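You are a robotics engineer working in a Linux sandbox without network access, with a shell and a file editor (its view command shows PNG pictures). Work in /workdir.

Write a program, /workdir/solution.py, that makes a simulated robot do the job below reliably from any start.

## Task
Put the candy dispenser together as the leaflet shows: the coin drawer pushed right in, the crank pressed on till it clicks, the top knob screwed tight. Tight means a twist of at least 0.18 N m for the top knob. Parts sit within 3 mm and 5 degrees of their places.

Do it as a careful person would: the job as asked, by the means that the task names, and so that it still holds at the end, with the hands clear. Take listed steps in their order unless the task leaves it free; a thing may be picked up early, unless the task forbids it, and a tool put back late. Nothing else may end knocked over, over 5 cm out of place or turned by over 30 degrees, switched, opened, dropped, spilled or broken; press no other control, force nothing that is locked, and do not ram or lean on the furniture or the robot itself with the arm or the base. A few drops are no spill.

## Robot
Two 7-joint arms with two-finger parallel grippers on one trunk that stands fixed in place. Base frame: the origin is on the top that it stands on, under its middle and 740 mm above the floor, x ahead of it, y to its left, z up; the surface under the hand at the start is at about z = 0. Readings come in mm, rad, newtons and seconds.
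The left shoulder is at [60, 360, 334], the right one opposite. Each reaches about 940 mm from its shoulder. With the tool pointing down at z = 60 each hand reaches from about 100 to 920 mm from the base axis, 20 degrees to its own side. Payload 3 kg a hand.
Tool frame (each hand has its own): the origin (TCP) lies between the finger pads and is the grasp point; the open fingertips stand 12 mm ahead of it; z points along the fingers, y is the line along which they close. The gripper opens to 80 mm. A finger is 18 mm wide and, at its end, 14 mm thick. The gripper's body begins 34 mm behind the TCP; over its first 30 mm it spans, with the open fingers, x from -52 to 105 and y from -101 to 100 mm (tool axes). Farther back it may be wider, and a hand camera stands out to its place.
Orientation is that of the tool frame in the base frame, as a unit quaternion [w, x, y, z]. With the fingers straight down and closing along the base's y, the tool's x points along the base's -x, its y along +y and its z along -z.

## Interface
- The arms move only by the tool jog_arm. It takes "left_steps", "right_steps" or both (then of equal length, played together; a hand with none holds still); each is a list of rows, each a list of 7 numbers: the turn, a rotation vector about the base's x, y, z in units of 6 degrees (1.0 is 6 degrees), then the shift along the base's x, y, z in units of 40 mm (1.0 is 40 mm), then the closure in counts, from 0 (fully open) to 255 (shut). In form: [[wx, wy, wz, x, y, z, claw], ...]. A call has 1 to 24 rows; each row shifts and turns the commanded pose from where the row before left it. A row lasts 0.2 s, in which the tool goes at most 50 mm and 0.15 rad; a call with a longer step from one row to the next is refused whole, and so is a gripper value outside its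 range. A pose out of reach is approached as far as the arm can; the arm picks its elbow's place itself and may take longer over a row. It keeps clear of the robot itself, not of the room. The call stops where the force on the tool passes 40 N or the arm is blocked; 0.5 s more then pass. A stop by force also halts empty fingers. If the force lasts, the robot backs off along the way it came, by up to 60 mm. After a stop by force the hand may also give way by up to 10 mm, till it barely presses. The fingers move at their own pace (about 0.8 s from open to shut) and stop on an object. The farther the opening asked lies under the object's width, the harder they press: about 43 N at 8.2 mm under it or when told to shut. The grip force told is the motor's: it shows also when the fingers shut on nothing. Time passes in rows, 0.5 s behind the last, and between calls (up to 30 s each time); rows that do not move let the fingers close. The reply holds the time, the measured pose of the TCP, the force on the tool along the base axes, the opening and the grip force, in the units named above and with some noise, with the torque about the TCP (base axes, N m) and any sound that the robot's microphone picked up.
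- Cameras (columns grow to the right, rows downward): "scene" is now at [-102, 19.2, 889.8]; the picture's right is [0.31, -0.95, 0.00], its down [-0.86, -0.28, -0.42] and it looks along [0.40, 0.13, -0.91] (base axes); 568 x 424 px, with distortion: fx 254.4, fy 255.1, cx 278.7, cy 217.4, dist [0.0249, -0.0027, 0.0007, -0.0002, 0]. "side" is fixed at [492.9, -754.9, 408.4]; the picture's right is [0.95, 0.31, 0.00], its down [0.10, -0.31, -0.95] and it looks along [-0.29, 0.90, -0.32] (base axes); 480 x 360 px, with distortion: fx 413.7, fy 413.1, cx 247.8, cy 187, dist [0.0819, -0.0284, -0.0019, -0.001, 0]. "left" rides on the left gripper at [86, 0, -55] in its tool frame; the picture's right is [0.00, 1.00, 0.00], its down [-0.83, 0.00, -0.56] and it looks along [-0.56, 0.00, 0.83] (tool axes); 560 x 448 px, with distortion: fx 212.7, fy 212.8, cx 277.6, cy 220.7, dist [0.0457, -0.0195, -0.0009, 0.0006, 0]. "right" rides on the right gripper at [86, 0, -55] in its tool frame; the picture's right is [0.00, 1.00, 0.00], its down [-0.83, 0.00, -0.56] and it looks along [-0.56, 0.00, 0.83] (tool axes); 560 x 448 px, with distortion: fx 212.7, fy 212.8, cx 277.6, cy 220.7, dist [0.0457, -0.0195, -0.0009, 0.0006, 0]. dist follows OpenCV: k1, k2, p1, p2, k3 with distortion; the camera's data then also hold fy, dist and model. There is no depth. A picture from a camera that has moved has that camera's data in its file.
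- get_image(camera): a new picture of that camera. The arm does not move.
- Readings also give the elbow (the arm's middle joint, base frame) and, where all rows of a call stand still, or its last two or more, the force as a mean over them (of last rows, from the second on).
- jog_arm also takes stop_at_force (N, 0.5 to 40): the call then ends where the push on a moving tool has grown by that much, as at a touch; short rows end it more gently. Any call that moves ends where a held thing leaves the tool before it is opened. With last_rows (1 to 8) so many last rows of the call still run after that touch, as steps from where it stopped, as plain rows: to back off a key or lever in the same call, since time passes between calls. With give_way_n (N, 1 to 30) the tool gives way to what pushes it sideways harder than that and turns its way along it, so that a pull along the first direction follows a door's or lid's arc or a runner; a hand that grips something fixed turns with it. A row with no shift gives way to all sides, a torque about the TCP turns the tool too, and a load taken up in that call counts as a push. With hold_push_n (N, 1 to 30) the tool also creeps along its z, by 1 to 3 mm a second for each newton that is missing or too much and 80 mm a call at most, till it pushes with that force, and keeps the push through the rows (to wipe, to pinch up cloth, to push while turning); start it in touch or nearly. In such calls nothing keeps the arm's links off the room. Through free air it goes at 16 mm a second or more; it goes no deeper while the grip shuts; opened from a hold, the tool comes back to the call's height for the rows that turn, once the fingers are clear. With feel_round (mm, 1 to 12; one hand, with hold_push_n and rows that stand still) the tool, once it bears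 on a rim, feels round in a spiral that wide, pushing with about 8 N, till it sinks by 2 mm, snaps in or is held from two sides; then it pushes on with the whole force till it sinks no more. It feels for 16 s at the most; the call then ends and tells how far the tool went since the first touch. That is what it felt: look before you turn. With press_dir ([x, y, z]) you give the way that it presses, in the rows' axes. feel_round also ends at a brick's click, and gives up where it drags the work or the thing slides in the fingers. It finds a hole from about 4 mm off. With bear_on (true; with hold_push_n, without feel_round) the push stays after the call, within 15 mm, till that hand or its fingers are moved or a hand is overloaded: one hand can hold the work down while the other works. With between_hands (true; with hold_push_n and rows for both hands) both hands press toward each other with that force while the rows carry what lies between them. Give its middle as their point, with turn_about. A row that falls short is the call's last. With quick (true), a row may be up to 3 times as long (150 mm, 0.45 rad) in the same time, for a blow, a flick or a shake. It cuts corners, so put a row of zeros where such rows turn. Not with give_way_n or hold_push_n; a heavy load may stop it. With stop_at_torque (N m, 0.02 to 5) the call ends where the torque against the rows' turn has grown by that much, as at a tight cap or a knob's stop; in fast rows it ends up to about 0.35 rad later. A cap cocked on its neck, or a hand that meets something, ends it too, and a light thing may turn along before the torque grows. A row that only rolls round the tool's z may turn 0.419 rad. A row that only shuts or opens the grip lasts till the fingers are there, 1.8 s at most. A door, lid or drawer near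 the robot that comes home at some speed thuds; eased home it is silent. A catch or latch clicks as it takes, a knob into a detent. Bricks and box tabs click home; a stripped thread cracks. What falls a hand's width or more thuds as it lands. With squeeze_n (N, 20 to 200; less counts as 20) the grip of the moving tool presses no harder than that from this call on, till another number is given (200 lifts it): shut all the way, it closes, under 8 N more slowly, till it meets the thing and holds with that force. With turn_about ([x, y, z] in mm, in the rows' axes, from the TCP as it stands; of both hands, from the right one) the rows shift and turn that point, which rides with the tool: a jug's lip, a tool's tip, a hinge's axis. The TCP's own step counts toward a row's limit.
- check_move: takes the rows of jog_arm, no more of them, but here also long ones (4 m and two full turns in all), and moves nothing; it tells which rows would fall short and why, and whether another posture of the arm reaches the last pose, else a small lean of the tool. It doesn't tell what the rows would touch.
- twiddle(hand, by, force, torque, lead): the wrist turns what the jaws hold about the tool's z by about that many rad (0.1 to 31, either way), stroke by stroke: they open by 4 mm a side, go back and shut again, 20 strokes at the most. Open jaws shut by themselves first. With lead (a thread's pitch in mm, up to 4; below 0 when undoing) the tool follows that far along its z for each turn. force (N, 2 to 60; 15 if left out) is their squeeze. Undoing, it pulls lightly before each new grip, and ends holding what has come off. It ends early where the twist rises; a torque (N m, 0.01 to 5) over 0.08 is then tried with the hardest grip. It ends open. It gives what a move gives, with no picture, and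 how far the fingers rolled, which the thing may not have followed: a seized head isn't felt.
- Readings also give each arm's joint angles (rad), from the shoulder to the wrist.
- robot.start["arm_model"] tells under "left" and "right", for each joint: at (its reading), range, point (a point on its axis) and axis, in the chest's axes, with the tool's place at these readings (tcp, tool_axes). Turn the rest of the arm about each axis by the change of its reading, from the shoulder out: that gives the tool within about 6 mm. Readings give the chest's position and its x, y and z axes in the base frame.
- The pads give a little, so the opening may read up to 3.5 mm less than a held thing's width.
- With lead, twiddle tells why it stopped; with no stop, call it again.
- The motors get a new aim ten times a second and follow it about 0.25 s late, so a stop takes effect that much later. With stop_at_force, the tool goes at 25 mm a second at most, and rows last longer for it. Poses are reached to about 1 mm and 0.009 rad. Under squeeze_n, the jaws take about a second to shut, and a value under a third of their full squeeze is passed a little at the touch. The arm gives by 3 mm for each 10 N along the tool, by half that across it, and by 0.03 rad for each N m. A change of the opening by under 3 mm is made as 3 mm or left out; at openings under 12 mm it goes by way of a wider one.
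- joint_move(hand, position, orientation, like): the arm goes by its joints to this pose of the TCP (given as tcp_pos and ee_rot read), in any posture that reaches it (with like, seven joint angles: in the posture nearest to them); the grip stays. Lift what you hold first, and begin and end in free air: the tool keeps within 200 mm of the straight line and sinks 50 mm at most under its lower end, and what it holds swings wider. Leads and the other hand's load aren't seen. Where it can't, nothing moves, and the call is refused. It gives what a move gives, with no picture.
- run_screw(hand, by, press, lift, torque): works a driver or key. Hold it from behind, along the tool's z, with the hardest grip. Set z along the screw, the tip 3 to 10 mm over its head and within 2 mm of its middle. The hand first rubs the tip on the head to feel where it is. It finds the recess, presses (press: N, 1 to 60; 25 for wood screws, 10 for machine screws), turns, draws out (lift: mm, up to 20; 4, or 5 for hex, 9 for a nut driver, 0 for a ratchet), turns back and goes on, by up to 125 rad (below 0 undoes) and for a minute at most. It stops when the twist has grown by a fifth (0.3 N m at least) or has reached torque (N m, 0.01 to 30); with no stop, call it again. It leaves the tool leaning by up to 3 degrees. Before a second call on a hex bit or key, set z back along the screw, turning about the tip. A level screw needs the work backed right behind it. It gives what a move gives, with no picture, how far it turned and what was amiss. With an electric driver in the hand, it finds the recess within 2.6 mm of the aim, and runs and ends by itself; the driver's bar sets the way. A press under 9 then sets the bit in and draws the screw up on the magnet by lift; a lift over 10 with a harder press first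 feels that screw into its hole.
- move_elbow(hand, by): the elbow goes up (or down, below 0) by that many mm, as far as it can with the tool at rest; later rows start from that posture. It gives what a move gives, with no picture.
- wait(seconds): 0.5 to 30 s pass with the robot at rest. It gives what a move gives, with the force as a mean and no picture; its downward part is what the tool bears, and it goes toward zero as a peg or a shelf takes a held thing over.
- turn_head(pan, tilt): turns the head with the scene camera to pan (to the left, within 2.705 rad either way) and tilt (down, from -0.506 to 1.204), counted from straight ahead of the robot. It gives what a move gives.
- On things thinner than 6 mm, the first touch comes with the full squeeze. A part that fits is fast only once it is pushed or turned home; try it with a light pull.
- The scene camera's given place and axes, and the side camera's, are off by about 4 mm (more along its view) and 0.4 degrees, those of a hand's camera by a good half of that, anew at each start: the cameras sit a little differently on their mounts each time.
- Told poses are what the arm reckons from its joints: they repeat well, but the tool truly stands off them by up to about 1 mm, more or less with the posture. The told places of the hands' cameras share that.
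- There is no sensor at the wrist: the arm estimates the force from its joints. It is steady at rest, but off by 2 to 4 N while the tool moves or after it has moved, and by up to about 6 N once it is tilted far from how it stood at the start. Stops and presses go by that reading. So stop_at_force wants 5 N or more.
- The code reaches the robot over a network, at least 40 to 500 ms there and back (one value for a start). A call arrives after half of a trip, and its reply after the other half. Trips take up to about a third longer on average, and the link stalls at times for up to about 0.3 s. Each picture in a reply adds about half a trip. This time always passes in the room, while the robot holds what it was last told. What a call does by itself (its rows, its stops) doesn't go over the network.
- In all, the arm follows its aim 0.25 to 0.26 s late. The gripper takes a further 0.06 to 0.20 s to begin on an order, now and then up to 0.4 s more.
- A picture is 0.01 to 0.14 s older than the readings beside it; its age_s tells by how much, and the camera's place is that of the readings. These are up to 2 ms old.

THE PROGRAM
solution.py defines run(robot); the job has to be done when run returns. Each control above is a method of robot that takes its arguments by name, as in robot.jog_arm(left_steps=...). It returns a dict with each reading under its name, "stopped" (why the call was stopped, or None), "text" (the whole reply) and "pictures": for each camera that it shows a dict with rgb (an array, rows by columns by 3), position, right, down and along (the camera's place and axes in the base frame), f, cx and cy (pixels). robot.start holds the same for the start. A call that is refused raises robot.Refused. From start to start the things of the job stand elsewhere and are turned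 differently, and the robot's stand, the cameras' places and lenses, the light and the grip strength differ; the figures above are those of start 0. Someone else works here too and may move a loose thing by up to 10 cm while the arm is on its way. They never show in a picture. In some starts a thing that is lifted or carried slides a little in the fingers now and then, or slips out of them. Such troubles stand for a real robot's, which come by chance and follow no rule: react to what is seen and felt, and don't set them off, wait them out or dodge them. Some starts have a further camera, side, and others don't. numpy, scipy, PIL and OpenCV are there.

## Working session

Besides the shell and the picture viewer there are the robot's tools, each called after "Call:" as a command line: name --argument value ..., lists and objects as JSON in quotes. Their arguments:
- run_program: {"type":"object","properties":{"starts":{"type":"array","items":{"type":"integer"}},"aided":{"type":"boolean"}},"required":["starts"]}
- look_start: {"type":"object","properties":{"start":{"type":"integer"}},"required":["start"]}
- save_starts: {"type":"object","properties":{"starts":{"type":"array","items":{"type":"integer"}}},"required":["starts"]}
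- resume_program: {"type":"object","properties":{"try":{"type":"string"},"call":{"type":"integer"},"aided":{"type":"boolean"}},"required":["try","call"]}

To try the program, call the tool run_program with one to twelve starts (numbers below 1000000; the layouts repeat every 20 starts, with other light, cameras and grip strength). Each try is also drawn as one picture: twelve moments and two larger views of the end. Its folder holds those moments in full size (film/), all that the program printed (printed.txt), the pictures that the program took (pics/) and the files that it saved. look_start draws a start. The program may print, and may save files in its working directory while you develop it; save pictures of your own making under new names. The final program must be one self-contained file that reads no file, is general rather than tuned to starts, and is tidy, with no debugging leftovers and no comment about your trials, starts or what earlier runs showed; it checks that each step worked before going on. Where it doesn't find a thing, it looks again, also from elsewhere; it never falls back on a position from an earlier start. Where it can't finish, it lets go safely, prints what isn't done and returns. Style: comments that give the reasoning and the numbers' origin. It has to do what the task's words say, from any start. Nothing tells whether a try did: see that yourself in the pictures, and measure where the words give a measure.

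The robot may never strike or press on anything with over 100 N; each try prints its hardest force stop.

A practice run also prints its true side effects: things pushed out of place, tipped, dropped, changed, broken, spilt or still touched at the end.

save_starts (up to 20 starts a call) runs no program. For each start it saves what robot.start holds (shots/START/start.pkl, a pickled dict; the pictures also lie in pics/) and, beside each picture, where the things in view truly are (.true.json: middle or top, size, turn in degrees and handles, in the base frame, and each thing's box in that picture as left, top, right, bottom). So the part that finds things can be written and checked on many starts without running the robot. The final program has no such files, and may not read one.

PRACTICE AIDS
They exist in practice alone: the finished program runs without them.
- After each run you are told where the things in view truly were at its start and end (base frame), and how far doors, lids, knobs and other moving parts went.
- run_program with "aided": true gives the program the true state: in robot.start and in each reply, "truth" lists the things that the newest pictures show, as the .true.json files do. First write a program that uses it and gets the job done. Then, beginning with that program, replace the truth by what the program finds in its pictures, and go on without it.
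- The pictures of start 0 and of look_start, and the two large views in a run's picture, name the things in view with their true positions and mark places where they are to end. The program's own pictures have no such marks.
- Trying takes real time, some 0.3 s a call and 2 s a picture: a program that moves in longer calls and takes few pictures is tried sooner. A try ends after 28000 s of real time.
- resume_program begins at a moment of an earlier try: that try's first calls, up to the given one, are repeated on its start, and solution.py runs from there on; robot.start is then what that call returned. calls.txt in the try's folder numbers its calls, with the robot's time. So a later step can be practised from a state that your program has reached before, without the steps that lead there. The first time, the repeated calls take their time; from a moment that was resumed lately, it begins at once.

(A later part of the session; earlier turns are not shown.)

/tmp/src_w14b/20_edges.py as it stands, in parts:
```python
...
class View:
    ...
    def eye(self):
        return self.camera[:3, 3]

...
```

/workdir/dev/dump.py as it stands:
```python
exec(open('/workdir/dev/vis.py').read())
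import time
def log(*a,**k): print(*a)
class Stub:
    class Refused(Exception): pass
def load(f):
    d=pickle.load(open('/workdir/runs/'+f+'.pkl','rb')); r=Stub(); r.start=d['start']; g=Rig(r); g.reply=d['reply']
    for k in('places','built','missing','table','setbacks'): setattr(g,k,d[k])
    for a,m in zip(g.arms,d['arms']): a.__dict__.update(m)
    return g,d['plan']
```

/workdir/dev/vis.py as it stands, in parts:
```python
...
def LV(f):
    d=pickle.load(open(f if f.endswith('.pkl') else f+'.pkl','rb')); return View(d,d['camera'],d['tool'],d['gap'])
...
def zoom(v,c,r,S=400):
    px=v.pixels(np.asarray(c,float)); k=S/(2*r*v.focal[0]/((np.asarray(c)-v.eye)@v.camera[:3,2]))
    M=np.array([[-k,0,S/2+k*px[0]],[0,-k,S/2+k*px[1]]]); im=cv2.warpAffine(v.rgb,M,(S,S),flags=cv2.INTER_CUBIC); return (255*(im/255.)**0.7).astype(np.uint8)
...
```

Call:
run_program --starts '[154,156]' --aided true

```text
start 154: the program ran to its end; ended at 354 s after 188 calls; force stops 0; side effects: none; picture: runs/059_start154/film.png
truly, at the start (base frame, mm): candy dispenser base middle [229.0, 157.0, 134.0], turned -20.0 degrees; dispensing wheel middle [271.0, 312.0, 11.0], turned 69.0 degrees; guard plate middle [261.0, -148.0, 9.0], turned 17.0 degrees; globe gasket middle [179.0, -26.0, 5.0], turned -79.0 degrees; dispenser globe middle [422.0, 315.0, 53.0], turned -94.0 degrees; top ring middle [385.0, 136.0, 6.0], turned -136.0 degrees; dispenser dome middle [401.0, 463.0, 14.0], turned 109.0 degrees; coin drawer middle [209.0, 439.0, 11.0], turned -159.0 degrees; dispenser crank middle [59.0, -138.0, 9.0], turned 152.0 degrees; top knob middle [377.0, -87.0, 13.0], turned 147.0 degrees; leaflet middle [525.0, -211.0, 133.0], turned -92.0 degrees
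truly, at the end (base frame, mm): 
  21/ 24 v4 TRUTH height 55
  84/ 26 v7 TRUTH dropped dome [462.0, 542.0, 14.0] 180
 123/ 33 v12 TRUTH lies dome 0.32
 123/ 33 v12 TRUTH height 25
 170/ 35 v15 TRUTH dropped drawer [209.0, 439.0, 11.0] 0
 218/ 83 v20 TRUTH lies drawer 178.49
 218/ 83 v20 SETBACK drop wheel no drop
 218/ 89 v20 TRUTH height 55
 292/ 90 v23 TRUTH dropped guard [261.0, -148.0, 9.0] 0
 339/110 v28 TRUTH lies guard 0.00
 354/110 v29 END

start 156: the program ran to its end; ended at 711 s after 337 calls; force stops 0; side effects: none; picture: runs/059_start156/film.png
truly, at the start (base frame, mm): candy dispenser base middle [409.0, 64.0, 134.0], turned -22.0 degrees; dispensing wheel middle [164.0, -57.0, 11.0], turned 81.0 degrees; guard plate middle [331.0, -354.0, 9.0], turned 158.0 degrees; globe gasket middle [238.0, 99.0, 5.0], turned -83.0 degrees; dispenser globe middle [373.0, 261.0, 53.0], turned -82.0 degrees; top ring middle [330.0, -136.0, 6.0], turned 21.0 degrees; dispenser dome middle [421.0, 407.0, 14.0], turned -62.0 degrees; coin drawer middle [222.0, 404.0, 11.0], turned 144.0 degrees; dispenser crank middle [108.0, -170.0, 9.0], turned -55.0 degrees; top knob middle [251.0, -43.0, 13.0], turned -52.0 degrees; leaflet middle [573.0, -250.0, 133.0], turned -89.0 degrees
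truly, at the end (base frame, mm): candy dispenser base middle [409.0, 64.0, 134.0], turned -22.0 degrees; dispensing wheel middle [449.0, 403.0, 38.0], turned -31.0 degrees; guard plate middle [424.0, -403.0, 9.0], turned 5.0 degrees; globe gasket middle [238.0, 99.0, 5.0], turned -83.0 degrees; dispenser globe middle [373.0, 261.0, 53.0], turned -82.0 degrees; top ring middle [330.0, -136.0, 6.0], turned 21.0 degrees; dispenser dome middle [442.0, 525.0, 14.0], turned -122.0 degrees; coin drawer middle [590.0, 256.0, 10.0], turned -32.0 degrees; dispenser crank middle [108.0, -170.0, 9.0], turned -55.0 degrees; top knob middle [251.0, -43.0, 13.0], turned -52.0 degrees; leaflet middle [573.0, -250.0, 133.0], turned -89.0 degrees
  22/ 25 v4 TRUTH height 55
  97/ 26 v7 TRUTH dropped dome [442.0, 525.0, 14.0] 180
 216/ 57 v21 TRUTH lies dome 0.53
 216/ 58 v21 TRUTH height 25
 270/ 59 v24 TRUTH dropped drawer [590.0, 256.0, 10.0] 176
 326/107 v29 TRUTH lies drawer 0.00
 326/111 v29 TRUTH height 70
 411/112 v32 TRUTH dropped wheel [449.0, 403.0, 38.0] 90
 582/176 v50 SETBACK drop wheel the dispensing wheel does not show from close by
 582/183 v50 TRUTH height 55
 646/184 v53 TRUTH dropped guard [424.0, -403.0, 9.0] 0
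 694/202 v58 TRUTH lies guard 0.00
 710/202 v59 END
```

```bash
cd /workdir; cat > /tmp/t3.py <<'EOF'
exec(open('/workdir/dev/dump.py').read())
rows=[]
for r,ns,c in (('059_start154',range(9,13),(462,542,22)),('059_start156',range(18,22),(442,525,22)),('059_start156',range(26,30),(590,256,15)),('059_start156',range(47,51),(449,403,38))):
    vs=[LV(f'/workdir/runs/{r}/v{n:03d}') for n in ns]; print([v.eye.round() for v in vs])
    rows.append(np.hstack([zoom(v,c,60,250) for v in vs]))
cv2.imwrite('/tmp/m.png',np.vstack(rows)[...,::-1])
EOF
python3 /tmp/t3.py; grep -h 'find\|fallen\|lies' runs/059_start15[46]/log.txt | grep 'dome\|drawer\|wheel' | cut -c1-170
```

```text
[array([365., 540., 277.]), array([458., 445., 278.]), array([554., 539., 277.]), array([459., 634., 278.])]
[array([347., 525., 276.]), array([441., 430., 276.]), array([535., 524., 276.]), array([442., 620., 276.])]
[array([492., 248., 274.]), array([585., 154., 276.]), array([679., 248., 276.]), array([587., 341., 275.])]
[array([-143.,  634.,  276.]), array([-47., 539., 276.]), array([ 49., 633., 276.]), array([-47., 727., 276.])]
  21/  9 v4 find dome 0.90 | true-est [2. 1. 0.]
  21/ 11 v4 find wheel 0.89 | true-est [1. 0. 0.] yaw -3
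  21/ 13 v4 find drawer 0.85 | true-est [0.2 2.2 0. ] yaw 1
  48/ 25 v5 find dome 0.95 | true-est [0. 2. 0.]
  85/ 26 v8 find dome 0.82 | true-est [3. 2. 0.] (old)
  85/ 27 v8 find wheel 0.81 | true-est [4. 0. 0.] yaw 5 (old)
  85/ 29 v8 find drawer 0.80 | true-est [-2.8 -0.8  0. ] yaw 1 (old)
 123/ 33 v12 fallen dome 4 0.15 [(0.67, 0), (0.66, 0), (0.32, 20)]
 123/ 33 v12 lies dome 0 180 | true-est [  0.    0.2 -23.7] (old)
 123/ 33 v12 TRUTH lies dome 0.32
 129/ 34 v13 find drawer 0.89 | true-est [1.2 0.2 0. ] yaw 1 (old)
 172/ 36 v16 find wheel 0.83 | true-est [1. 0. 0.] yaw -3 (old)
 172/ 38 v16 find drawer 0.91 | true-est [-363.   259.1    0. ] yaw 51 (old)
 218/ 83 v20 fallen drawer 4 0.52 [(0.76, 180), (0.71, 5), (0.7, 5), (0.69, 5), (0.68, 5)]
 218/ 83 v20 lies drawer 178 0 | true-est [-365.2  260.    -0.3] yaw -130 (old)
 218/ 83 v20 TRUTH lies drawer 178.49
  22/  9 v4 find dome 0.88 | true-est [1. 2. 0.]
  22/ 11 v4 find wheel 0.88 | true-est [2. 0. 0.] yaw 1
  22/ 13 v4 find drawer 0.85 | true-est [-2.   2.1  0. ] yaw -6
  52/ 25 v5 find dome 0.96 | true-est [-1.  0.  0.]
 100/ 27 v8 find dome 0.55 | true-est [ 4. -3.  0.]
 100/ 29 v8 find drawer 0.85 | true-est [-3.   0.7  0. ] yaw 4
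 110/ 30 v9 find dome 0.52 | true-est [4. 0. 0.]
 110/ 32 v9 find drawer 0.91 | true-est [-3.  -2.3  0. ] yaw 4
 122/ 33 v11 find dome 0.59 | true-est [1. 0. 0.]
 122/ 36 v11 find drawer 0.93 | true-est [-0.   0.7  0. ] yaw 4
 137/ 38 v13 find dome 0.59 | true-est [1. 0. 0.]
 137/ 40 v13 find drawer 0.88 | true-est [-2.   2.1  0. ] yaw -6
 156/ 43 v15 find dome 0.59 | true-est [1. 0. 0.]
 156/ 46 v15 find drawer 0.88 | true-est [-2.   2.1  0. ] yaw -6
 172/ 49 v17 find dome 0.61 | true-est [1. 0. 0.]
 172/ 52 v17 find drawer 0.88 | true-est [-2.   2.1  0. ] yaw -6
 216/ 57 v21 fallen dome 4 0.14 [(0.7, 0), (0.69, 0), (0.24, 30), (0.21, 35)]
 216/ 57 v21 lies dome 1 180 | true-est [  0.8  -0.2 -23.7]
 216/ 57 v21 TRUTH lies dome 0.53
 227/ 58 v22 find drawer 0.85 | true-est [ 1.  -1.3  0. ] yaw 4
 273/ 60 v25 find dome 0.80 | true-est [  7. -12.   0.]
 273/ 62 v25 find drawer 0.89 | true-est [ 0.   1.1 -1. ] yaw 178
 326/107 v29 fallen drawer 4 0.52 [(0.61, 180), (0.58, 5), (0.57, 5)]
 326/107 v29 lies drawer 0 176 | true-est [-0.5 -1.  -1. ] yaw -179
 326/107 v29 TRUTH lies drawer 0.00
 364/111 v30 find wheel 0.85 | true-est [0. 1. 0.] yaw 1
 414/113 v33 find dome 0.70 | true-est [ 4. -6.  0.]
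 414/114 v33 find wheel 0.18 | true-est [-235.  499.   27.] yaw 17
 414/116 v33 find drawer 0.80 | true-est [ 3.  -1.9 -1. ] yaw 178
 424/117 v34 find dome 0.70 | true-est [ 4. -6.  0.]
 424/117 v34 find wheel 0.11 | true-est [ 407. -230.   27.] yaw -39
 424/119 v34 find drawer 0.77 | true-est [ 0.   1.1 -1. ] yaw 178
 433/120 v35 find dome 0.64 | true-est [ 4. -6.  0.]
 433/121 v35 find wheel 0.14 | true-est [ 497. -230.   27.] yaw -55
 433/123 v35 find drawer 0.77 | true-est [ 0.   1.1 -1. ] yaw 178
 441/125 v36 find dome 0.64 | true-est [ 4. -6.  0.]
 441/125 v36 find wheel 0.16 | true-est [ 497. -230.   27.] yaw -47
 441/128 v36 find drawer 0.77 | true-est [ 0.   1.1 -1. ] yaw 178
 456/130 v38 find dome 0.67 | true-est [-2. -3.  0.]
 456/131 v38 find wheel 0.15 | true-est [ 497. -230.   27.] yaw -55
 456/133 v38 find drawer 0.77 | true-est [ 0.   1.1 -1. ] yaw 178
 474/136 v40 find dome 0.67 | true-est [-2. -3.  0.]
 474/137 v40 find wheel 0.15 | true-est [ 497. -230.   27.] yaw -47
 474/139 v40 find drawer 0.80 | true-est [ 0.   1.1 -1. ] yaw 178
 492/143 v42 find dome 0.67 | true-est [-2. -3.  0.]
 492/144 v42 find wheel 0.15 | true-est [ 497. -230.   27.] yaw -47
 492/146 v42 find drawer 0.80 | true-est [ 0.   1.1 -1. ] yaw 178
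 510/150 v44 find dome 0.70 | true-est [ 1. -6.  0.]
 510/151 v44 find wheel 0.15 | true-est [ 497. -230.   27.] yaw -47
 510/154 v44 find drawer 0.85 | true-est [ 0.   1.1 -1. ] yaw 178
 527/158 v46 find dome 0.68 | true-est [ 1. -6.  0.]
 527/159 v46 find wheel 0.14 | true-est [ 497. -230.   27.] yaw -47
 527/162 v46 find drawer 0.85 | true-est [ 0.   1.1 -1. ] yaw 178
 582/176 v50 fallen wheel 4 0.04 [(0.19, 95), (0.19, 70), (0.18, 90), (0.18, 75), (0.18, 70), (0.17, 70)]
```

View /tmp/m.png

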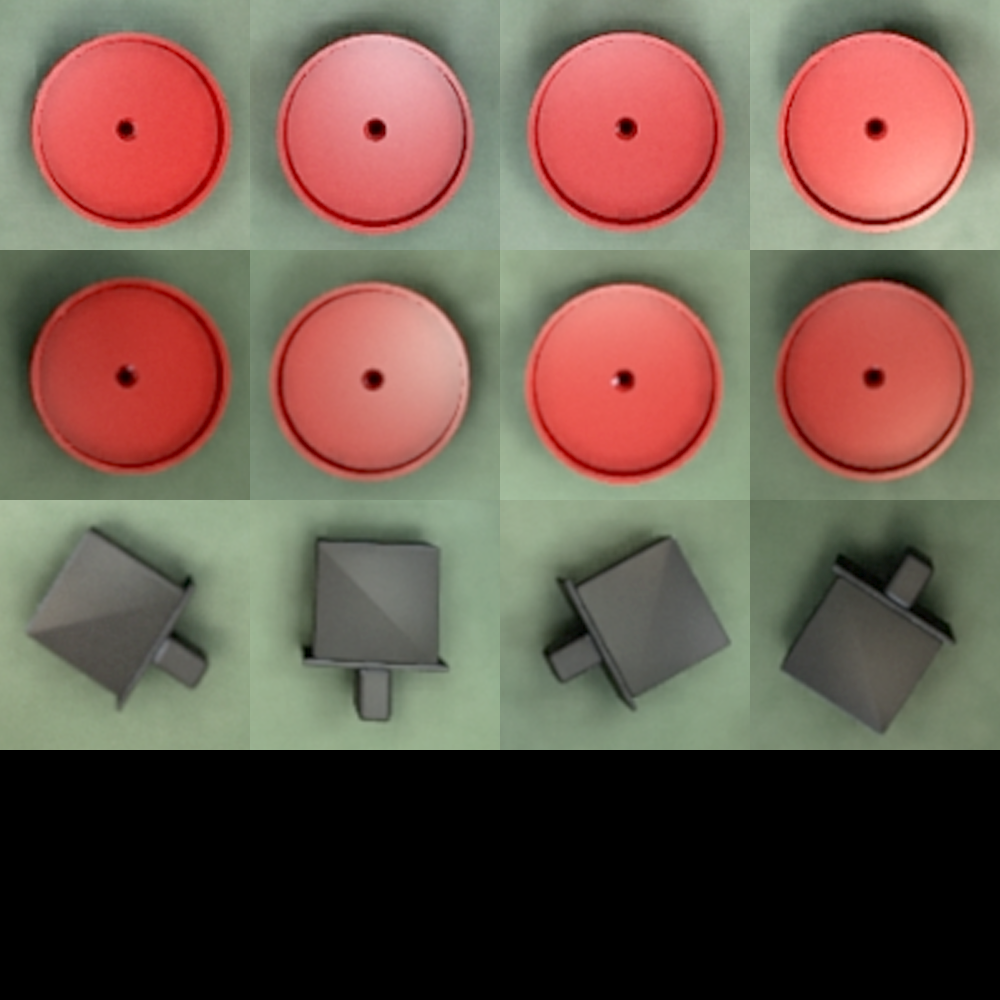

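```bash
cd /workdir && wc -l src/* && cat src/10_basics* src/20_edges* src/25_shapes*
```

```text
   102 src/10_basics.py
   370 src/20_edges.py
   234 src/25_shapes.py
   225 src/27_finding.py
   162 src/30_arms.py
   396 src/40_motion.py
   109 src/50_rig.py
   267 src/60_survey.py
   182 src/70_grips.py
   160 src/75_plans.py
   106 src/77_station.py
   181 src/80_steps.py
   138 src/85_front.py
   157 src/87_stack.py
    88 src/90_run.py
  2877 total
import copy
import itertools
import math

import cv2
import numpy as np
from scipy.spatial.transform import Rotation

# Lengths are in mm, angles in rad, forces in N. A pose is a 4 x 4 matrix.

DEG = math.pi / 180
UP = np.array([0.0, 0.0, 1.0])
HANDS = ("left", "right")


class Trouble(Exception):
    """A step did not work. The caller tries again, or gives up safely."""


def turn(vector):
    return Rotation.from_rotvec(vector).as_matrix()


def turn_vector(matrix):
    return Rotation.from_matrix(matrix).as_rotvec()


def spin(angle):
    """The turn about z."""
    return turn([0.0, 0.0, angle])


def pose(position=(0.0, 0.0, 0.0), rotation=None):
    result = np.eye(4)
    result[:3, 3] = position
    if rotation is not None:
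        result[:3, :3] = rotation
    return result


def inverse(frame):
    return pose(-frame[:3, :3].T @ frame[:3, 3], frame[:3, :3].T)


def carry(frame, points):
    """Points given in `frame`, expressed in the frame that `frame` is given in."""
    return np.asarray(points, float) @ frame[:3, :3].T + frame[:3, 3]


def shifted(frame, shift):
    """The same orientation, moved by `shift` along the outer axes."""
    return pose(frame[:3, 3] + shift, frame[:3, :3])


def nudged(frame, change):
    """Moved by change[:3] and turned by change[3:], both along its own axes."""
    return frame @ pose(change[:3], turn(change[3:]))


def between(start, end, share):
    """A pose on the straight way from `start` to `end`."""
    swing = turn_vector(end[:3, :3] @ start[:3, :3].T)
    return pose(start[:3, 3] + share * (end[:3, 3] - start[:3, 3]), turn(share * swing) @ start[:3, :3])


def apart(first, second):
    """The distance and the angle between two poses."""
    return (float(np.linalg.norm(first[:3, 3] - second[:3, 3])),
            float(np.linalg.norm(turn_vector(first[:3, :3].T @ second[:3, :3]))))


def unit(vectors):
    vectors = np.asarray(vectors, float)
    return vectors / np.maximum(np.linalg.norm(vectors, axis=-1, keepdims=True), 1e-9)


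def level(angle):
    """The level unit vector with that bearing."""
    return np.array([math.cos(angle), math.sin(angle), 0.0])


def bearing(vector):
    return math.atan2(vector[1], vector[0])


def wrap(angle, period=2 * math.pi):
    return (angle + period / 2) % period - period / 2


def tilt_of(frame):
    """How far the frame's z leans from upright."""
    return math.acos(max(-1.0, min(1.0, frame[2, 2])))


def tool_pose(position, heading, lean=0.0):
    """A tool pose with the camera's side towards `heading` and the jaws closing level.

    With lean 0 the fingers point down. A positive lean swings them towards the
    camera's side, which raises the camera till it looks down on them from above;
    a negative one lowers the camera till it looks at them from behind.
    """
    return pose(position, spin(heading) @ turn([0.0, -lean, 0.0]) @ np.diag([1.0, -1.0, -1.0]))


# ---------------------------------------------------------------------------
# Measuring in pictures: a model's edges are laid on the picture and pulled onto it
# ---------------------------------------------------------------------------

# How red, green and blue change from the inner side of an edge to its outer side.
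DARK = (0.33, 0.34, 0.33)      # a dark thing on lighter ground
LIGHT = (-0.33, -0.34, -0.33)
BLACK = (-0.5, 1.3, -0.5)      # black plastic on the green table, and not its own glossy rims
RED = (-0.5, 0.5, 0.0)
YELLOW = (-0.4, -0.1, 0.5)
METAL = (-0.9, 0.8, -0.2)      # a face that mirrors the room, beside the green of the table
GREY = (-1.7, 2.1, -0.55)      # the same by hue alone, where highlights would mislead
ANY = (0.0, 0.0, 0.0)          # a change of any kind


class Edges:
    """Sample points on a thing's edges, in its own frame.

    `out` points from the inner side across the edge. `faces` holds the normals
    of the two faces that meet there. An outline edge counts only where just one
    of them is turned to the camera, a crease wherever one is.
    """

    FIELDS = ("point", "along", "out", "colour", "faces", "crease")

    def __init__(self, point, along, out, colour, faces, crease):
        count = len(point)
        self.point = np.asarray(point, float)
        self.along, self.out, self.colour = (
            np.broadcast_to(np.asarray(item, float), (count, 3)) for item in (along, out, colour))
        self.faces = np.broadcast_to(np.asarray(faces, float), (count, 2, 3))
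        self.crease = np.broadcast_to(crease, (count,))

    def __add__(self, other):
        return Edges(*(np.concatenate([getattr(self, name), getattr(other, name)]) for name in self.FIELDS))

    def only(self, keep):
        return Edges(*(getattr(self, name)[keep] for name in self.FIELDS))

    def placed(self, frame):
        rotation = frame[:3, :3].T
        return Edges(carry(frame, self.point), self.along @ rotation, self.out @ rotation,
                     self.colour, self.faces @ rotation, self.crease)

    def facing(self, eye):
        """Those that show from `eye`; outline edges get the `out` that leaves the thing."""
        lit = np.einsum("nfk,nk->nf", self.faces, eye - self.point) > 0
        outline = lit[:, 0] != lit[:, 1]
        out = np.where(self.crease[:, None], self.out, self.faces.sum(1))
        edges = Edges(self.point, self.along, out, self.colour, self.faces, self.crease)
        return edges.only(np.where(self.crease, lit.any(1), outline))


def join(parts):
    parts = list(parts)
    return sum(parts[1:], parts[0])


def line(start, end, face, out, colour, crease=True, step=2.0):
    """A straight edge of the face with normal `face`, whose neighbour has the normal `out`."""
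    start, end = np.asarray(start, float), np.asarray(end, float)
    count = max(2, round(np.linalg.norm(end - start) / step))
    share = (np.arange(count)[:, None] + 0.5) / count
    faces = (face, face) if crease else (face, out)
    return Edges(start + share * (end - start), unit(end - start), out, colour, faces, crease)


def circle(radius, z, colour, crease=True, inner=False, top=True, span=(0.0, 2 * math.pi), step=3.0):
    """The rim of a level face round the z axis; `inner` if the face lies outside it."""
    count = max(round((span[1] - span[0]) * radius / step), round((span[1] - span[0]) * 2.5), 2)
    angle = span[0] + (span[1] - span[0]) * (np.arange(count) + 0.5) / count
    radial = np.stack([np.cos(angle), np.sin(angle), 0 * angle], 1)
    out = -radial if inner else radial
    face = np.broadcast_to(UP if top else -UP, out.shape)
    return Edges(radius * radial + z * UP, np.cross(UP, radial), out, colour,
                 np.stack([face, face if crease else out], 1), crease)


def rim(radius, z, colour, top=True, step=1.5):
    """The edge between a cylinder's side and its end, which shows wherever either of them does."""
    edges = circle(radius, z, colour, crease=False, top=top, step=step)
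    return Edges(edges.point, edges.along, edges.out, colour, edges.faces, True)


def box_outline(low, high, colour, trim=1.0):
    """The twelve edges of a box, as outline edges, without their last `trim` mm."""
    axes, bounds, parts = np.eye(3), np.array([low, high], float), []
    for k in range(3):
        i, j = (k + 1) % 3, (k + 2) % 3
        for a in (0, 1):
            for b in (0, 1):
                foot = axes[i] * bounds[a, i] + axes[j] * bounds[b, j]
                parts.append(line(foot + axes[k] * (low[k] + trim), foot + axes[k] * (high[k] - trim),
                                  axes[i] * (2 * a - 1), axes[j] * (2 * b - 1), colour, crease=False))
    return join(parts)


def swell(edges, eye, radius):
    """The outline that shows once these outline edges are rounded with that radius."""
    normal = unit(np.cross(edges.along, eye - edges.point))
    normal *= np.where((normal * edges.out).sum(1) < 0, -1.0, 1.0)[:, None]
    return Edges(edges.point + radius * normal, edges.along, normal, edges.colour, edges.faces, edges.crease)


def rounded_box(low, high, radius, eye, colour):
    core = box_outline(np.array(low) + radius, np.array(high) - radius, colour, trim=0.0)
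    return swell(core.facing(eye), eye, radius)


def shaft(start, end, radius, eye, colour, step=2.0):
    """The two sides of a cylinder."""
    across = unit(np.cross(np.subtract(end, start), eye - start))
    return join(swell(line(start, end, across, side * across, colour, step=step), eye, radius) for side in (-1, 1))


def ball(centre, radius, eye, colour, count=90):
    """The outline of a sphere."""
    way = unit(eye - centre)
    near = min(radius / np.linalg.norm(eye - centre), 0.99)
    first = unit(np.cross(way, np.eye(3)[np.argmin(np.abs(way))]))
    angle = np.linspace(0.0, 2 * math.pi, count, endpoint=False)[:, None]
    out = np.cos(angle) * first + np.sin(angle) * np.cross(way, first)
    return Edges(centre + radius * (near * way + math.sqrt(1 - near ** 2) * out), np.cross(way, out), out,
                 colour, (way, way), True)


def sheen(core, radius, span, eye, up):
    """Where chrome, rounded about the edges `core`, turns from mirroring the room to mirroring the table.

    Its true outline cannot be seen: that mirrors the very green that lies behind it.
    """
    angle = np.linspace(0.0, span, 25)[None, :, None]
    normal = np.cos(angle) * core.faces[:, :1] + np.sin(angle) * core.faces[:, 1:]
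    sight = unit(eye - core.point)
    seen = np.maximum((normal * sight[:, None]).sum(2), 0.0)
    rise = 2 * seen * (normal @ up) - (sight @ up)[:, None] + 0.08   # of the mirrored ray, over the table's edge
    row, k = np.nonzero((rise[:, :-1] > 0) != (rise[:, 1:] > 0))
    onward = normal[row, k + 1] - normal[row, k]
    border = unit(normal[row, k] + onward * (rise[row, k] / (rise[row, k] - rise[row, k + 1]))[:, None])
    return Edges(core.point[row] + radius * border, core.along[row], unit(onward) * np.sign(rise[row, k])[:, None],
                 GREY, np.stack([border, border], 1), True)


def panel(corners, face, colour, step=2.0):
    """The border of a convex flat patch, without the last millimetre at its corners."""
    corners, parts = np.array(corners, float), []
    for start, end in zip(corners, np.roll(corners, -1, 0)):
        along = unit(end - start)
        out = np.cross(along, face)
        out *= np.sign(out @ (start - corners.mean(0)))
        parts.append(line(start + along, end - along, face, out, colour, step=step))
    return join(parts)


def behind_box(points, eye, low, high):
    """Which of the points a box hides from `eye`."""
    way = eye - points
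    way = np.where(np.abs(way) < 1e-9, 1e-9, way)
    first, second = (np.asarray(low) - points) / way, (np.asarray(high) - points) / way
    enter, leave = np.minimum(first, second).max(1), np.maximum(first, second).min(1)
    return (enter < leave) & (leave > 0.01) & (enter < 1)


def behind_drum(points, eye, radius, bottom, top):
    """Which of the points an upright cylinder round the z axis hides from `eye`."""
    way = eye - points
    rise = np.where(np.abs(way[:, 2]) < 1e-9, 1e-9, way[:, 2])
    ends = np.stack([(bottom - points[:, 2]) / rise, (top - points[:, 2]) / rise])
    enter, leave = np.maximum(ends.min(0), 0.01), np.minimum(ends.max(0), 1.0)
    nearest = -(points[:, :2] * way[:, :2]).sum(1) / np.maximum((way[:, :2] ** 2).sum(1), 1e-9)
    share = np.clip(nearest, enter, leave)
    return (enter < leave) & (np.linalg.norm(points[:, :2] + share[:, None] * way[:, :2], axis=1) < radius)


def behind_balls(points, eye, balls):
    """Which of the points any of the balls (rows of x, y, z, radius) hides from `eye`."""
    way, to_ball = points - eye, balls[:, :3] - eye
    along, square = way @ to_ball.T, (way ** 2).sum(1)[:, None]
    share = np.clip(along / square, 0.0, 1.0)
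    return (share * (share * square - 2 * along) + (to_ball ** 2).sum(1) < balls[:, 3] ** 2).any(1)


class View:
    """A picture with its lens and the pose of its camera (x right, y down, z ahead)."""

    def __init__(self, picture, camera, tool=None, gap=None):
        self.rgb = picture["rgb"]
        self.smooth = cv2.GaussianBlur(self.rgb.astype(np.float32), (0, 0), 0.6)
        self.focal = np.array([picture["f"], picture.get("fy", picture["f"])])
        self.centre = np.array([picture["cx"], picture["cy"]])
        self.dist = np.array(picture.get("dist", [0.0] * 5), float)
        self.camera, self.tool, self.gap = camera, tool, gap
        self.blocked = []   # further things in the way: functions of (points, eye)

    @property
    def eye(self):
        return self.camera[:3, 3]

    def pixels(self, points):
        """Where the points show; far outside the picture for those beside or behind the camera."""
        local = (np.asarray(points, float) - self.eye) @ self.camera[:3, :3]
        depth = np.maximum(local[..., 2], 1e-3)
        x, y = local[..., 0] / depth, local[..., 1] / depth
        square = np.minimum(x * x + y * y, 3.2)   # the lens's polynomial holds only to the corners
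        k1, k2, p1, p2, k3 = self.dist
        gain = 1 + square * (k1 + square * (k2 + square * k3))
        flat = np.stack([x * gain + 2 * p1 * x * y + p2 * (square + 2 * x * x),
                         y * gain + p1 * (square + 2 * y * y) + 2 * p2 * x * y], -1)
        return np.clip(flat * self.focal + self.centre, -2e4, 2e4)

    def inside(self, pixels, border=3):
        height, width = self.rgb.shape[:2]
        return ((pixels >= border) & (pixels < [width - border, height - border])).all(-1)

    def sample(self, pixels, image=None):
        grid = np.asarray(pixels, np.float32)
        return cv2.remap(self.smooth if image is None else image, grid[..., 0], grid[..., 1],
                         cv2.INTER_LINEAR, borderMode=cv2.BORDER_REPLICATE)

    def hidden(self, points, margin=1.0):
        """Which of the points lie behind the camera's own hand or another known thing."""
        result = np.zeros(len(points), bool)
        if self.tool is not None:
            to_tool = inverse(self.tool)
            local, eye = carry(to_tool, points), carry(to_tool, self.eye)
            for low, high in hand_boxes(self.gap):
                result |= behind_box(local, eye, low - margin, high + margin)
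        for blocks in self.blocked:
            result |= blocks(points, self.eye)
        return result

    def past(self, balls):
        """The same view, with these balls in the way as well."""
        view = copy.copy(self)
        view.blocked = self.blocked + [lambda points, eye: behind_balls(points, eye, balls)]
        return view

    def normals(self, edges):
        """The pixels of the edge points, and the unit vectors across the edges there, outwards."""
< truncated lines 361-424 >
.../ 5, 0.35), 6):
            # Neighbouring points share their errors, so each counts as good to a pixel only.
            weight = trust / (1 + ((offsets - slopes @ step) / scale) ** 2) ** 2
            step = np.linalg.solve((slopes.T * weight) @ slopes + np.diag(spread ** -2.0),
                                   (slopes.T * weight) @ offsets - change / spread ** 2)
        change += step
        support = float(np.mean(trust * (np.abs(offsets - slopes @ step) < 0.8)))
        count = len(offsets)
    return Fit(nudged(guess, change), support, count)


def best_fit(views, shape, guess, spread, apart_by=3.0, **options):
    """The best of several fits that begin round the guess: a small thing's edges are easily mistaken."""
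    starts = [np.zeros(3)] + [apart_by * level(k * 60 * DEG) for k in range(6)]
    return max((fit(views, shape, shifted(guess, start), spread, **options) for start in starts),
               key=lambda found: found.support)


# ---------------------------------------------------------------------------
# The hand's own shape, and where its camera truly sits
# ---------------------------------------------------------------------------

# The hand camera in the tool frame, as the robot tells it on average.
MOUNT = pose([85.6, 0.0, -54.6], np.array([[0.0, -0.8273, -0.5618], [1.0, 0.0, 0.0], [0.0, -0.5618, 0.8273]]))


def hand_boxes(gap):
    """The body and the fingers as they show to the hand's camera: boxes in the tool frame."""
    boxes = [(np.array([-21.0, -102.0, -100.0]), np.array([21.0, 102.0, -34.0]))]
    for inner, outer, back, front in ((0.0, 15.0, -6.0, 10.5), (8.0, 21.0, -14.0, -6.0), (12.0, 27.0, -34.0, -14.0)):
        for side in (-1, 1):
            near, far = sorted((side * (gap / 2 + inner), side * (gap / 2 + outer)))
            boxes.append((np.array([-9.0, near, back]), np.array([9.0, far, front])))
    return boxes


def finger_edges(gap):
    """The edges of both fingers that face the camera, as measured in pictures of the hand."""
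    parts = []
    for side in (-1, 1):
        def edge(start, end, out, colour, step):
            start, end = ((x, side * (gap / 2 + y), z) for x, y, z in (start, end))
            return line(start, end, (1.0, 0.0, 0.0), unit([out[0], side * out[1], out[2]]), colour, step=step)

        parts += [
            edge((8.8, 9.5, -3.9), (8.8, 9.5, 8.6), (0, 1, 0), DARK, 0.5),       # black pad against white finger
            edge((8.8, 14.6, -3.9), (8.8, 14.6, 8.6), (0, 1, 0), ANY, 1.0),      # the finger's outer side
            edge((8.8, 2.0, 10.03), (8.8, 8.0, 10.03), (0, 0, 1), DARK, 0.5),    # the pad's end
            edge((8.8, 10.5, 10.14), (8.8, 13.5, 10.14), (0, 0, 1), ANY, 0.5),   # the finger's end
            edge((7.5, 8.49, -5.03), (-7.5, 8.49, -5.03), (0, 1, -1), DARK, 0.7),   # the pad's back
            edge((9.0, 16.9, -6.94), (10.3, 24.84, -20.89), (0, 1, 1), ANY, 1.0),   # the slant above it
            edge((10.5, 25.42, -23.44), (10.5, 25.42, -29.44), (0, 1, 0), ANY, 1.0),
        ]
    return join(parts)


def true_mount(picture, gap):
    """The camera's pose in the tool frame, from where the open fingers show in its picture.

    The told mount is off by a few mm, which is more than the parts' play.
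    """
    view, edges = View(picture, MOUNT), finger_edges(gap)
    fits = [fit([view], lambda eye, up: edges, pose([0.0, y, z]), [2, 2, 2, 0.004, 0.004, 0.004], faint=15.0)
            for y in (-2.5, 0.0, 2.5) for z in (-2.5, 0.0, 2.5)]
    best = max(fits, key=lambda found: found.support)
    return Fit(inverse(best.frame) @ MOUNT, best.support, best.count)


# ---------------------------------------------------------------------------
# The parts, as measured in close pictures
# ---------------------------------------------------------------------------

# The base's frame stands on the table under the rod, with x to its front. A round part's
# stands in the middle of its underside, the drawer's at the foot of the back of its front
# plate and the crank's in the mouth of its hub; in the last two, x points to the handle.

AHEAD, ASIDE = np.eye(3)[:2]
BODY = np.array([[-55.8, -56.0, 3.2], [56.0, 56.0, 99.6]])
ROD_TOP = 268.0
DRAWER_BOXES = (((-54.2, -29.0, 0.0), (0.0, 29.0, 18.0), 1.2),     # tray: corners and the edges' radius
                ((0.0, -33.9, 0.0), (3.0, 33.9, 22.0), 0.8),       # front plate
                ((1.0, -7.5, 0.4), (26.6, 7.5, 18.1), 1.9))        # handle
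GLOBE_MIDDLE, GLOBE_RADIUS = 47.2 * UP, 61.1
CRANK_BAR = np.array([[14.5, -23.0, -6.4], [28.0, 23.0, 6.4]])
KNOB_DRUMS = ((13.2, 11.1, 21.6), (8.7, 0.0, 11.1))                # head and stem: radius, bottom and top
ON_END = pose(rotation=turn([0.0, math.pi / 2, 0.0]))              # lays a shape's z along x
UPSIDE_DOWN = pose(rotation=turn([math.pi, 0.0, 0.0]))


def opposite(colour):
    return tuple(-np.array(colour))


def beyond(edges, eye):
    """Points far behind the ground just outside the edges: an outline shows only where these do."""
    return edges.point + 1.5 * unit(edges.out) + 400.0 * unit(edges.point - eye)


def front_panel(x, half, bottom, top, colour):
    return panel([(x, -half, bottom), (x, half, bottom), (x, half, top), (x, -half, top)], AHEAD, colour)


def front_edges(eye, up):
    """The base's chrome plate with its coin slot, and the sides of the drawer's slot."""
    sides = [line((56.0, side * 30.0, 9.0), (56.0, side * 30.0, 26.0), AHEAD, side * ASIDE, DARK) for side in (-1, 1)]
    return join([front_panel(57.7, 30.0, 33.7, 94.1, opposite(RED)), front_panel(57.7, 13.0, 87.1, 90.0, DARK),
                 *sides]).facing(eye)


def rod_edges(eye, up, bottom=232.0):
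    return shaft(bottom * UP, 265.0 * UP, 2.8, eye, ANY, step=1.5)


def square_edges(eye, up):
    """What is the same on all four sides of the base: its body, its collar and the rod."""
    body = rounded_box(*BODY, 7.4, eye, RED)
    collar = circle(52.9, 124.8, RED, crease=False).facing(eye) + shaft(103 * UP, 123 * UP, 52.9, eye, RED)
    return join([body.only(~behind_drum(beyond(body, eye), eye, 53.0, 100.0, 125.0)),
                 collar.only(~behind_box(beyond(collar, eye), eye, *BODY)),
                 circle(40.1, 121.8, LIGHT, inner=True).facing(eye),
                 shaft(140 * UP, 265 * UP, 2.8, eye, ANY, step=5.0)])


def base_edges(eye, up):
    return square_edges(eye, up) + front_edges(eye, up)


def drawer_edges(eye, up):
    """It is black, so only its outline shows."""
    parts = []
    for box in DRAWER_BOXES:
        edges = rounded_box(*box, eye, BLACK)
        ground = beyond(edges, eye)
        covered = [behind_box(ground, eye, *other[:2]) for other in DRAWER_BOXES if other is not box]
        parts.append(edges.only(~np.any(covered, 0)))
    return join(parts)


def crank_edges(eye, up):
    bar = sheen(box_outline(CRANK_BAR[0] + 3.2, CRANK_BAR[1] - 3.2, GREY, trim=0.0), 3.2, math.pi / 2, eye, up)
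    bar = bar.only((np.abs(bar.point[:, 1]) > 10.0) | (bar.point[:, 0] > 17.5))
    hub = sheen(line(2 * AHEAD, 12.5 * AHEAD, -UP, ASIDE, GREY, crease=False, step=1.5), 9.0, 2 * math.pi, eye, up)
    mouth = circle(9.0, 0.0, GREY, step=1.5).placed(ON_END)
    sight = unit(eye - mouth.point)
    bright = 2 * np.maximum((mouth.out * sight).sum(1), 0.0) * (mouth.out @ up) > sight @ up + 0.05
    hub += Edges(mouth.point, mouth.along, -AHEAD, GREY, mouth.faces, True).only(bright)
    return bar + hub.only(~behind_box(hub.point, eye, CRANK_BAR[0] + 0.5, CRANK_BAR[1] - 0.5))


def spoked_edges(eye, colour, thickness, half_window, height):
    """A disc with three windows, the first of them along x, and a hub with a bore."""
    parts = [circle(39.5, thickness, colour, crease=False), circle(39.5, 0.0, colour, crease=False, top=False)]
    top = eye[2] > 0.0
    face, z = (UP, thickness) if top else (-UP, 0.0)
    for middle in np.arange(3) * 120 * DEG:
        span = (middle - half_window + 0.05, middle + half_window - 0.05)
        parts.append(circle(34.8, z, colour, inner=True, top=top, span=span, step=2.0))
        for side in (-1, 1):
            spoke = level(middle + side * half_window)
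            parts.append(line(13.0 * spoke + z * UP, 33.8 * spoke + z * UP, face, side * np.cross(spoke, UP), colour))
    disc = join(parts).facing(eye)
    hub = circle(10.9, height, LIGHT) + circle(3.2, height * top, LIGHT, inner=True, top=top)
    return disc.only(~behind_drum(disc.point, eye, 12.0, 0.0, height)) + hub.facing(eye)


def wheel_edges(eye, up):
    return spoked_edges(eye, LIGHT, 9.2, 27.5 * DEG, 21.8)


def guard_edges(eye, up):
    return spoked_edges(eye, YELLOW, 2.4, 41.5 * DEG, 17.9)


def gasket_edges(eye, up):
    return join(circle(radius, z, DARK, crease=False, inner=radius < 45, top=z > 0)
                for radius in (40.9, 48.1) for z in (0.0, 9.4)).facing(eye)


def sphere_edges(eye, up):
    sphere = ball(GLOBE_MIDDLE, GLOBE_RADIUS, eye, DARK)
    return sphere.only((sphere.point[:, 2] > 12.0) & (sphere.point[:, 2] < 88.0))


def globe_edges(eye, up):
    """Clear plastic shows a dark outline, and pale rings where its neck and its foot are seen end on."""
    rings = [circle(radius, z, LIGHT, inner=inner)
             for radius, z, inner in ((32.8, 105.0, False), (30.4, 105.0, True), (43.9, 9.2, False), (37.0, 9.2, True))]
    return join([sphere_edges(eye, up), *rings])


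GLOBE_COLLARS = join(circle(radius, z, colour, crease=False, inner=radius == radii[0], top=z == heights[1])
                     for radii, heights in (((30.4, 32.8), (98.5, 105.0)), ((37.0, 39.5), (0.0, 7.0)))
                     for radius in radii for z in heights for colour in (LIGHT, ANY))


def fallen_globe_edges(eye, up):
    """About the middle of its sphere. Seen from the side, its neck and its foot are faint and mostly pale bands."""
    eye = eye + GLOBE_MIDDLE
    return (sphere_edges(eye, up) + GLOBE_COLLARS.facing(eye)).placed(pose(-GLOBE_MIDDLE))


def tipped_globe(place, heading, tilt):
    """The pose of the globe while it lies on its sphere with the neck towards `heading`, or stands on its neck."""
    height, tilt = (60.0, tilt) if tilt < 165 * DEG else (57.8, math.pi)
    return pose([*place[:2], height], spin(heading) @ turn(tilt * ASIDE)) @ pose(-GLOBE_MIDDLE)


def ring_edges(eye, up):
    return (circle(40.7, 10.6, METAL) + circle(34.5, 11.0, METAL, inner=True)).facing(eye)


def dome_edges(eye, up):
    brim = circle(45.7, 5.6, RED)
    brim = brim.only(~behind_drum(brim.point, eye, 14.5, 0.0, 28.0) & ~behind_drum(brim.point, eye, 30.0, 0.0, 12.0))
    return (brim + circle(13.5, 28.0, ANY) + circle(3.35, 28.0, LIGHT, inner=True)).facing(eye)


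def topped_edges(eye, up):
    """Once the dome is on, little else of the base shows from above."""
    seat = PARTS["dome"].seat
    return dome_edges(eye - seat[:3, 3], up).placed(seat)


def clear_of_knob(edges, eye):
    return edges.only(~np.any([behind_drum(edges.point, eye, radius - 0.3, bottom + 0.1, top - 0.1)
                               for radius, bottom, top in KNOB_DRUMS], 0))


def raised_knob_edges(eye, up):
    rims = [rim(13.2, 21.6, METAL if up[2] > 0.9 else ANY), rim(13.2, 11.1, ANY, top=False),
            rim(8.7, 0.0, ANY, top=False), circle(3.3, 0.0, LIGHT, inner=True, top=False)]
    return clear_of_knob(join(rims).facing(eye), eye)


def knob_edges(eye, up):
    """Close to the table, its chrome shows only where it mirrors the room."""
    rims = raised_knob_edges(eye, up)
    sight = unit(eye - rims.point)[:, None]
    seen = (rims.faces * sight).sum(2)
    sides = join(sheen(line((bottom + 1.0) * UP, (top - 1.5) * UP, AHEAD, ASIDE, GREY, crease=False, step=1.5),
                       radius, 2 * math.pi, eye, up) for radius, bottom, top in KNOB_DRUMS)
    return rims.only(((seen > 0) & (2 * seen * (rims.faces @ up) > sight @ up)).any(1)) + clear_of_knob(sides, eye)


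def hoop_balls(radius, z, size):
    return [(*(radius * level(angle))[:2], z, size) for angle in np.arange(10) * 36 * DEG]


def spins(count):
    return [pose(rotation=spin(2 * math.pi * k / count)) for k in range(count)]


def rim_points(*rims):
    return np.array([radius * level(angle) + z * UP for radius, z in rims for angle in np.arange(24) * 15 * DEG])


def corners(low, high, *_):
    return np.array(list(itertools.product(*zip(low, high))))


class Part:
    """`balls` cover it, `twins` are the turns that leave it the same, `seat` is its pose on the base."""

    def __init__(self, title, edges, balls, twins, seat, raised_edges=None):
        self.title, self.edges, self.twins, self.seat = title, edges, twins, seat
        self.balls = np.array(balls, float)
        self.raised_edges = raised_edges or edges   # those that show once it is off the table


# In the order of the leaflet. It shows the wheel and the guard with a window to the side.
PARTS = {
    "drawer": Part("coin drawer", drawer_edges,
                   [(x, y, 9, 13) for x in (-45, -27, -8) for y in (-22, 0, 22)] + [(17, 0, 9, 12)],
                   spins(1), pose([56.4, 0.0, 9.0])),
    "crank": Part("crank", crank_edges, [(21, -16, 0, 10), (21, 0, 0, 10), (21, 16, 0, 10), (7, 0, 0, 11)],
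                  [pose(), UPSIDE_DOWN], pose([58.0, 0.0, 72.0])),
    "wheel": Part("dispensing wheel", wheel_edges, hoop_balls(30, 5, 11) + [(0, 0, 11, 15)],
                  spins(3), pose(100.0 * UP, spin(90 * DEG))),
    "guard": Part("guard plate", guard_edges, hoop_balls(30, 2, 11) + [(0, 0, 9, 14)],
                  spins(3), pose(122.0 * UP, spin(90 * DEG))),
    "gasket": Part("globe gasket", gasket_edges, hoop_balls(41, 5, 9), spins(24), pose(122.0 * UP)),
    "globe": Part("globe", globe_edges, [(*GLOBE_MIDDLE, GLOBE_RADIUS)], spins(24), pose(126.5 * UP)),
    "ring": Part("top ring", ring_edges, hoop_balls(35, 5, 8), spins(24), pose(224.5 * UP)),
    "dome": Part("dome", dome_edges, hoop_balls(34, 5, 12) + [(0, 0, 14, 18)], spins(24), pose(231.0 * UP)),
    "knob": Part("top knob", knob_edges, [(0, 0, 13, 16)], spins(24), pose(259.0 * UP), raised_knob_edges),
}

# The points on which a part can come to lie.
HULLS = dict(drawer=np.concatenate([corners(*box) for box in DRAWER_BOXES]),
             crank=np.concatenate([corners(CRANK_BAR[0] + 0.7, CRANK_BAR[1] - 0.7),
                                   carry(ON_END, rim_points((9.0, 0.0)))]),
             wheel=rim_points((39.5, 0.0), (10.9, 21.8)), guard=rim_points((39.5, 0.0), (10.9, 17.9)),
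             gasket=rim_points((48.1, 0.0)), ring=rim_points((40.7, 0.0)), dome=rim_points((45.7, 0.0), (13.5, 28.0)),
             knob=rim_points((8.7, 0.0), (13.2, 11.1), (13.2, 21.6), (0.0, 25.0)))


def grounded(name, place, rotation):
    """The pose in which the part, so turned, touches the table and has its middle over `place`."""
    middle = rotation @ PARTS[name].balls[:, :3].mean(0)
    return pose([*(place - middle)[:2], -(HULLS[name] @ rotation[2]).min()], rotation)
```

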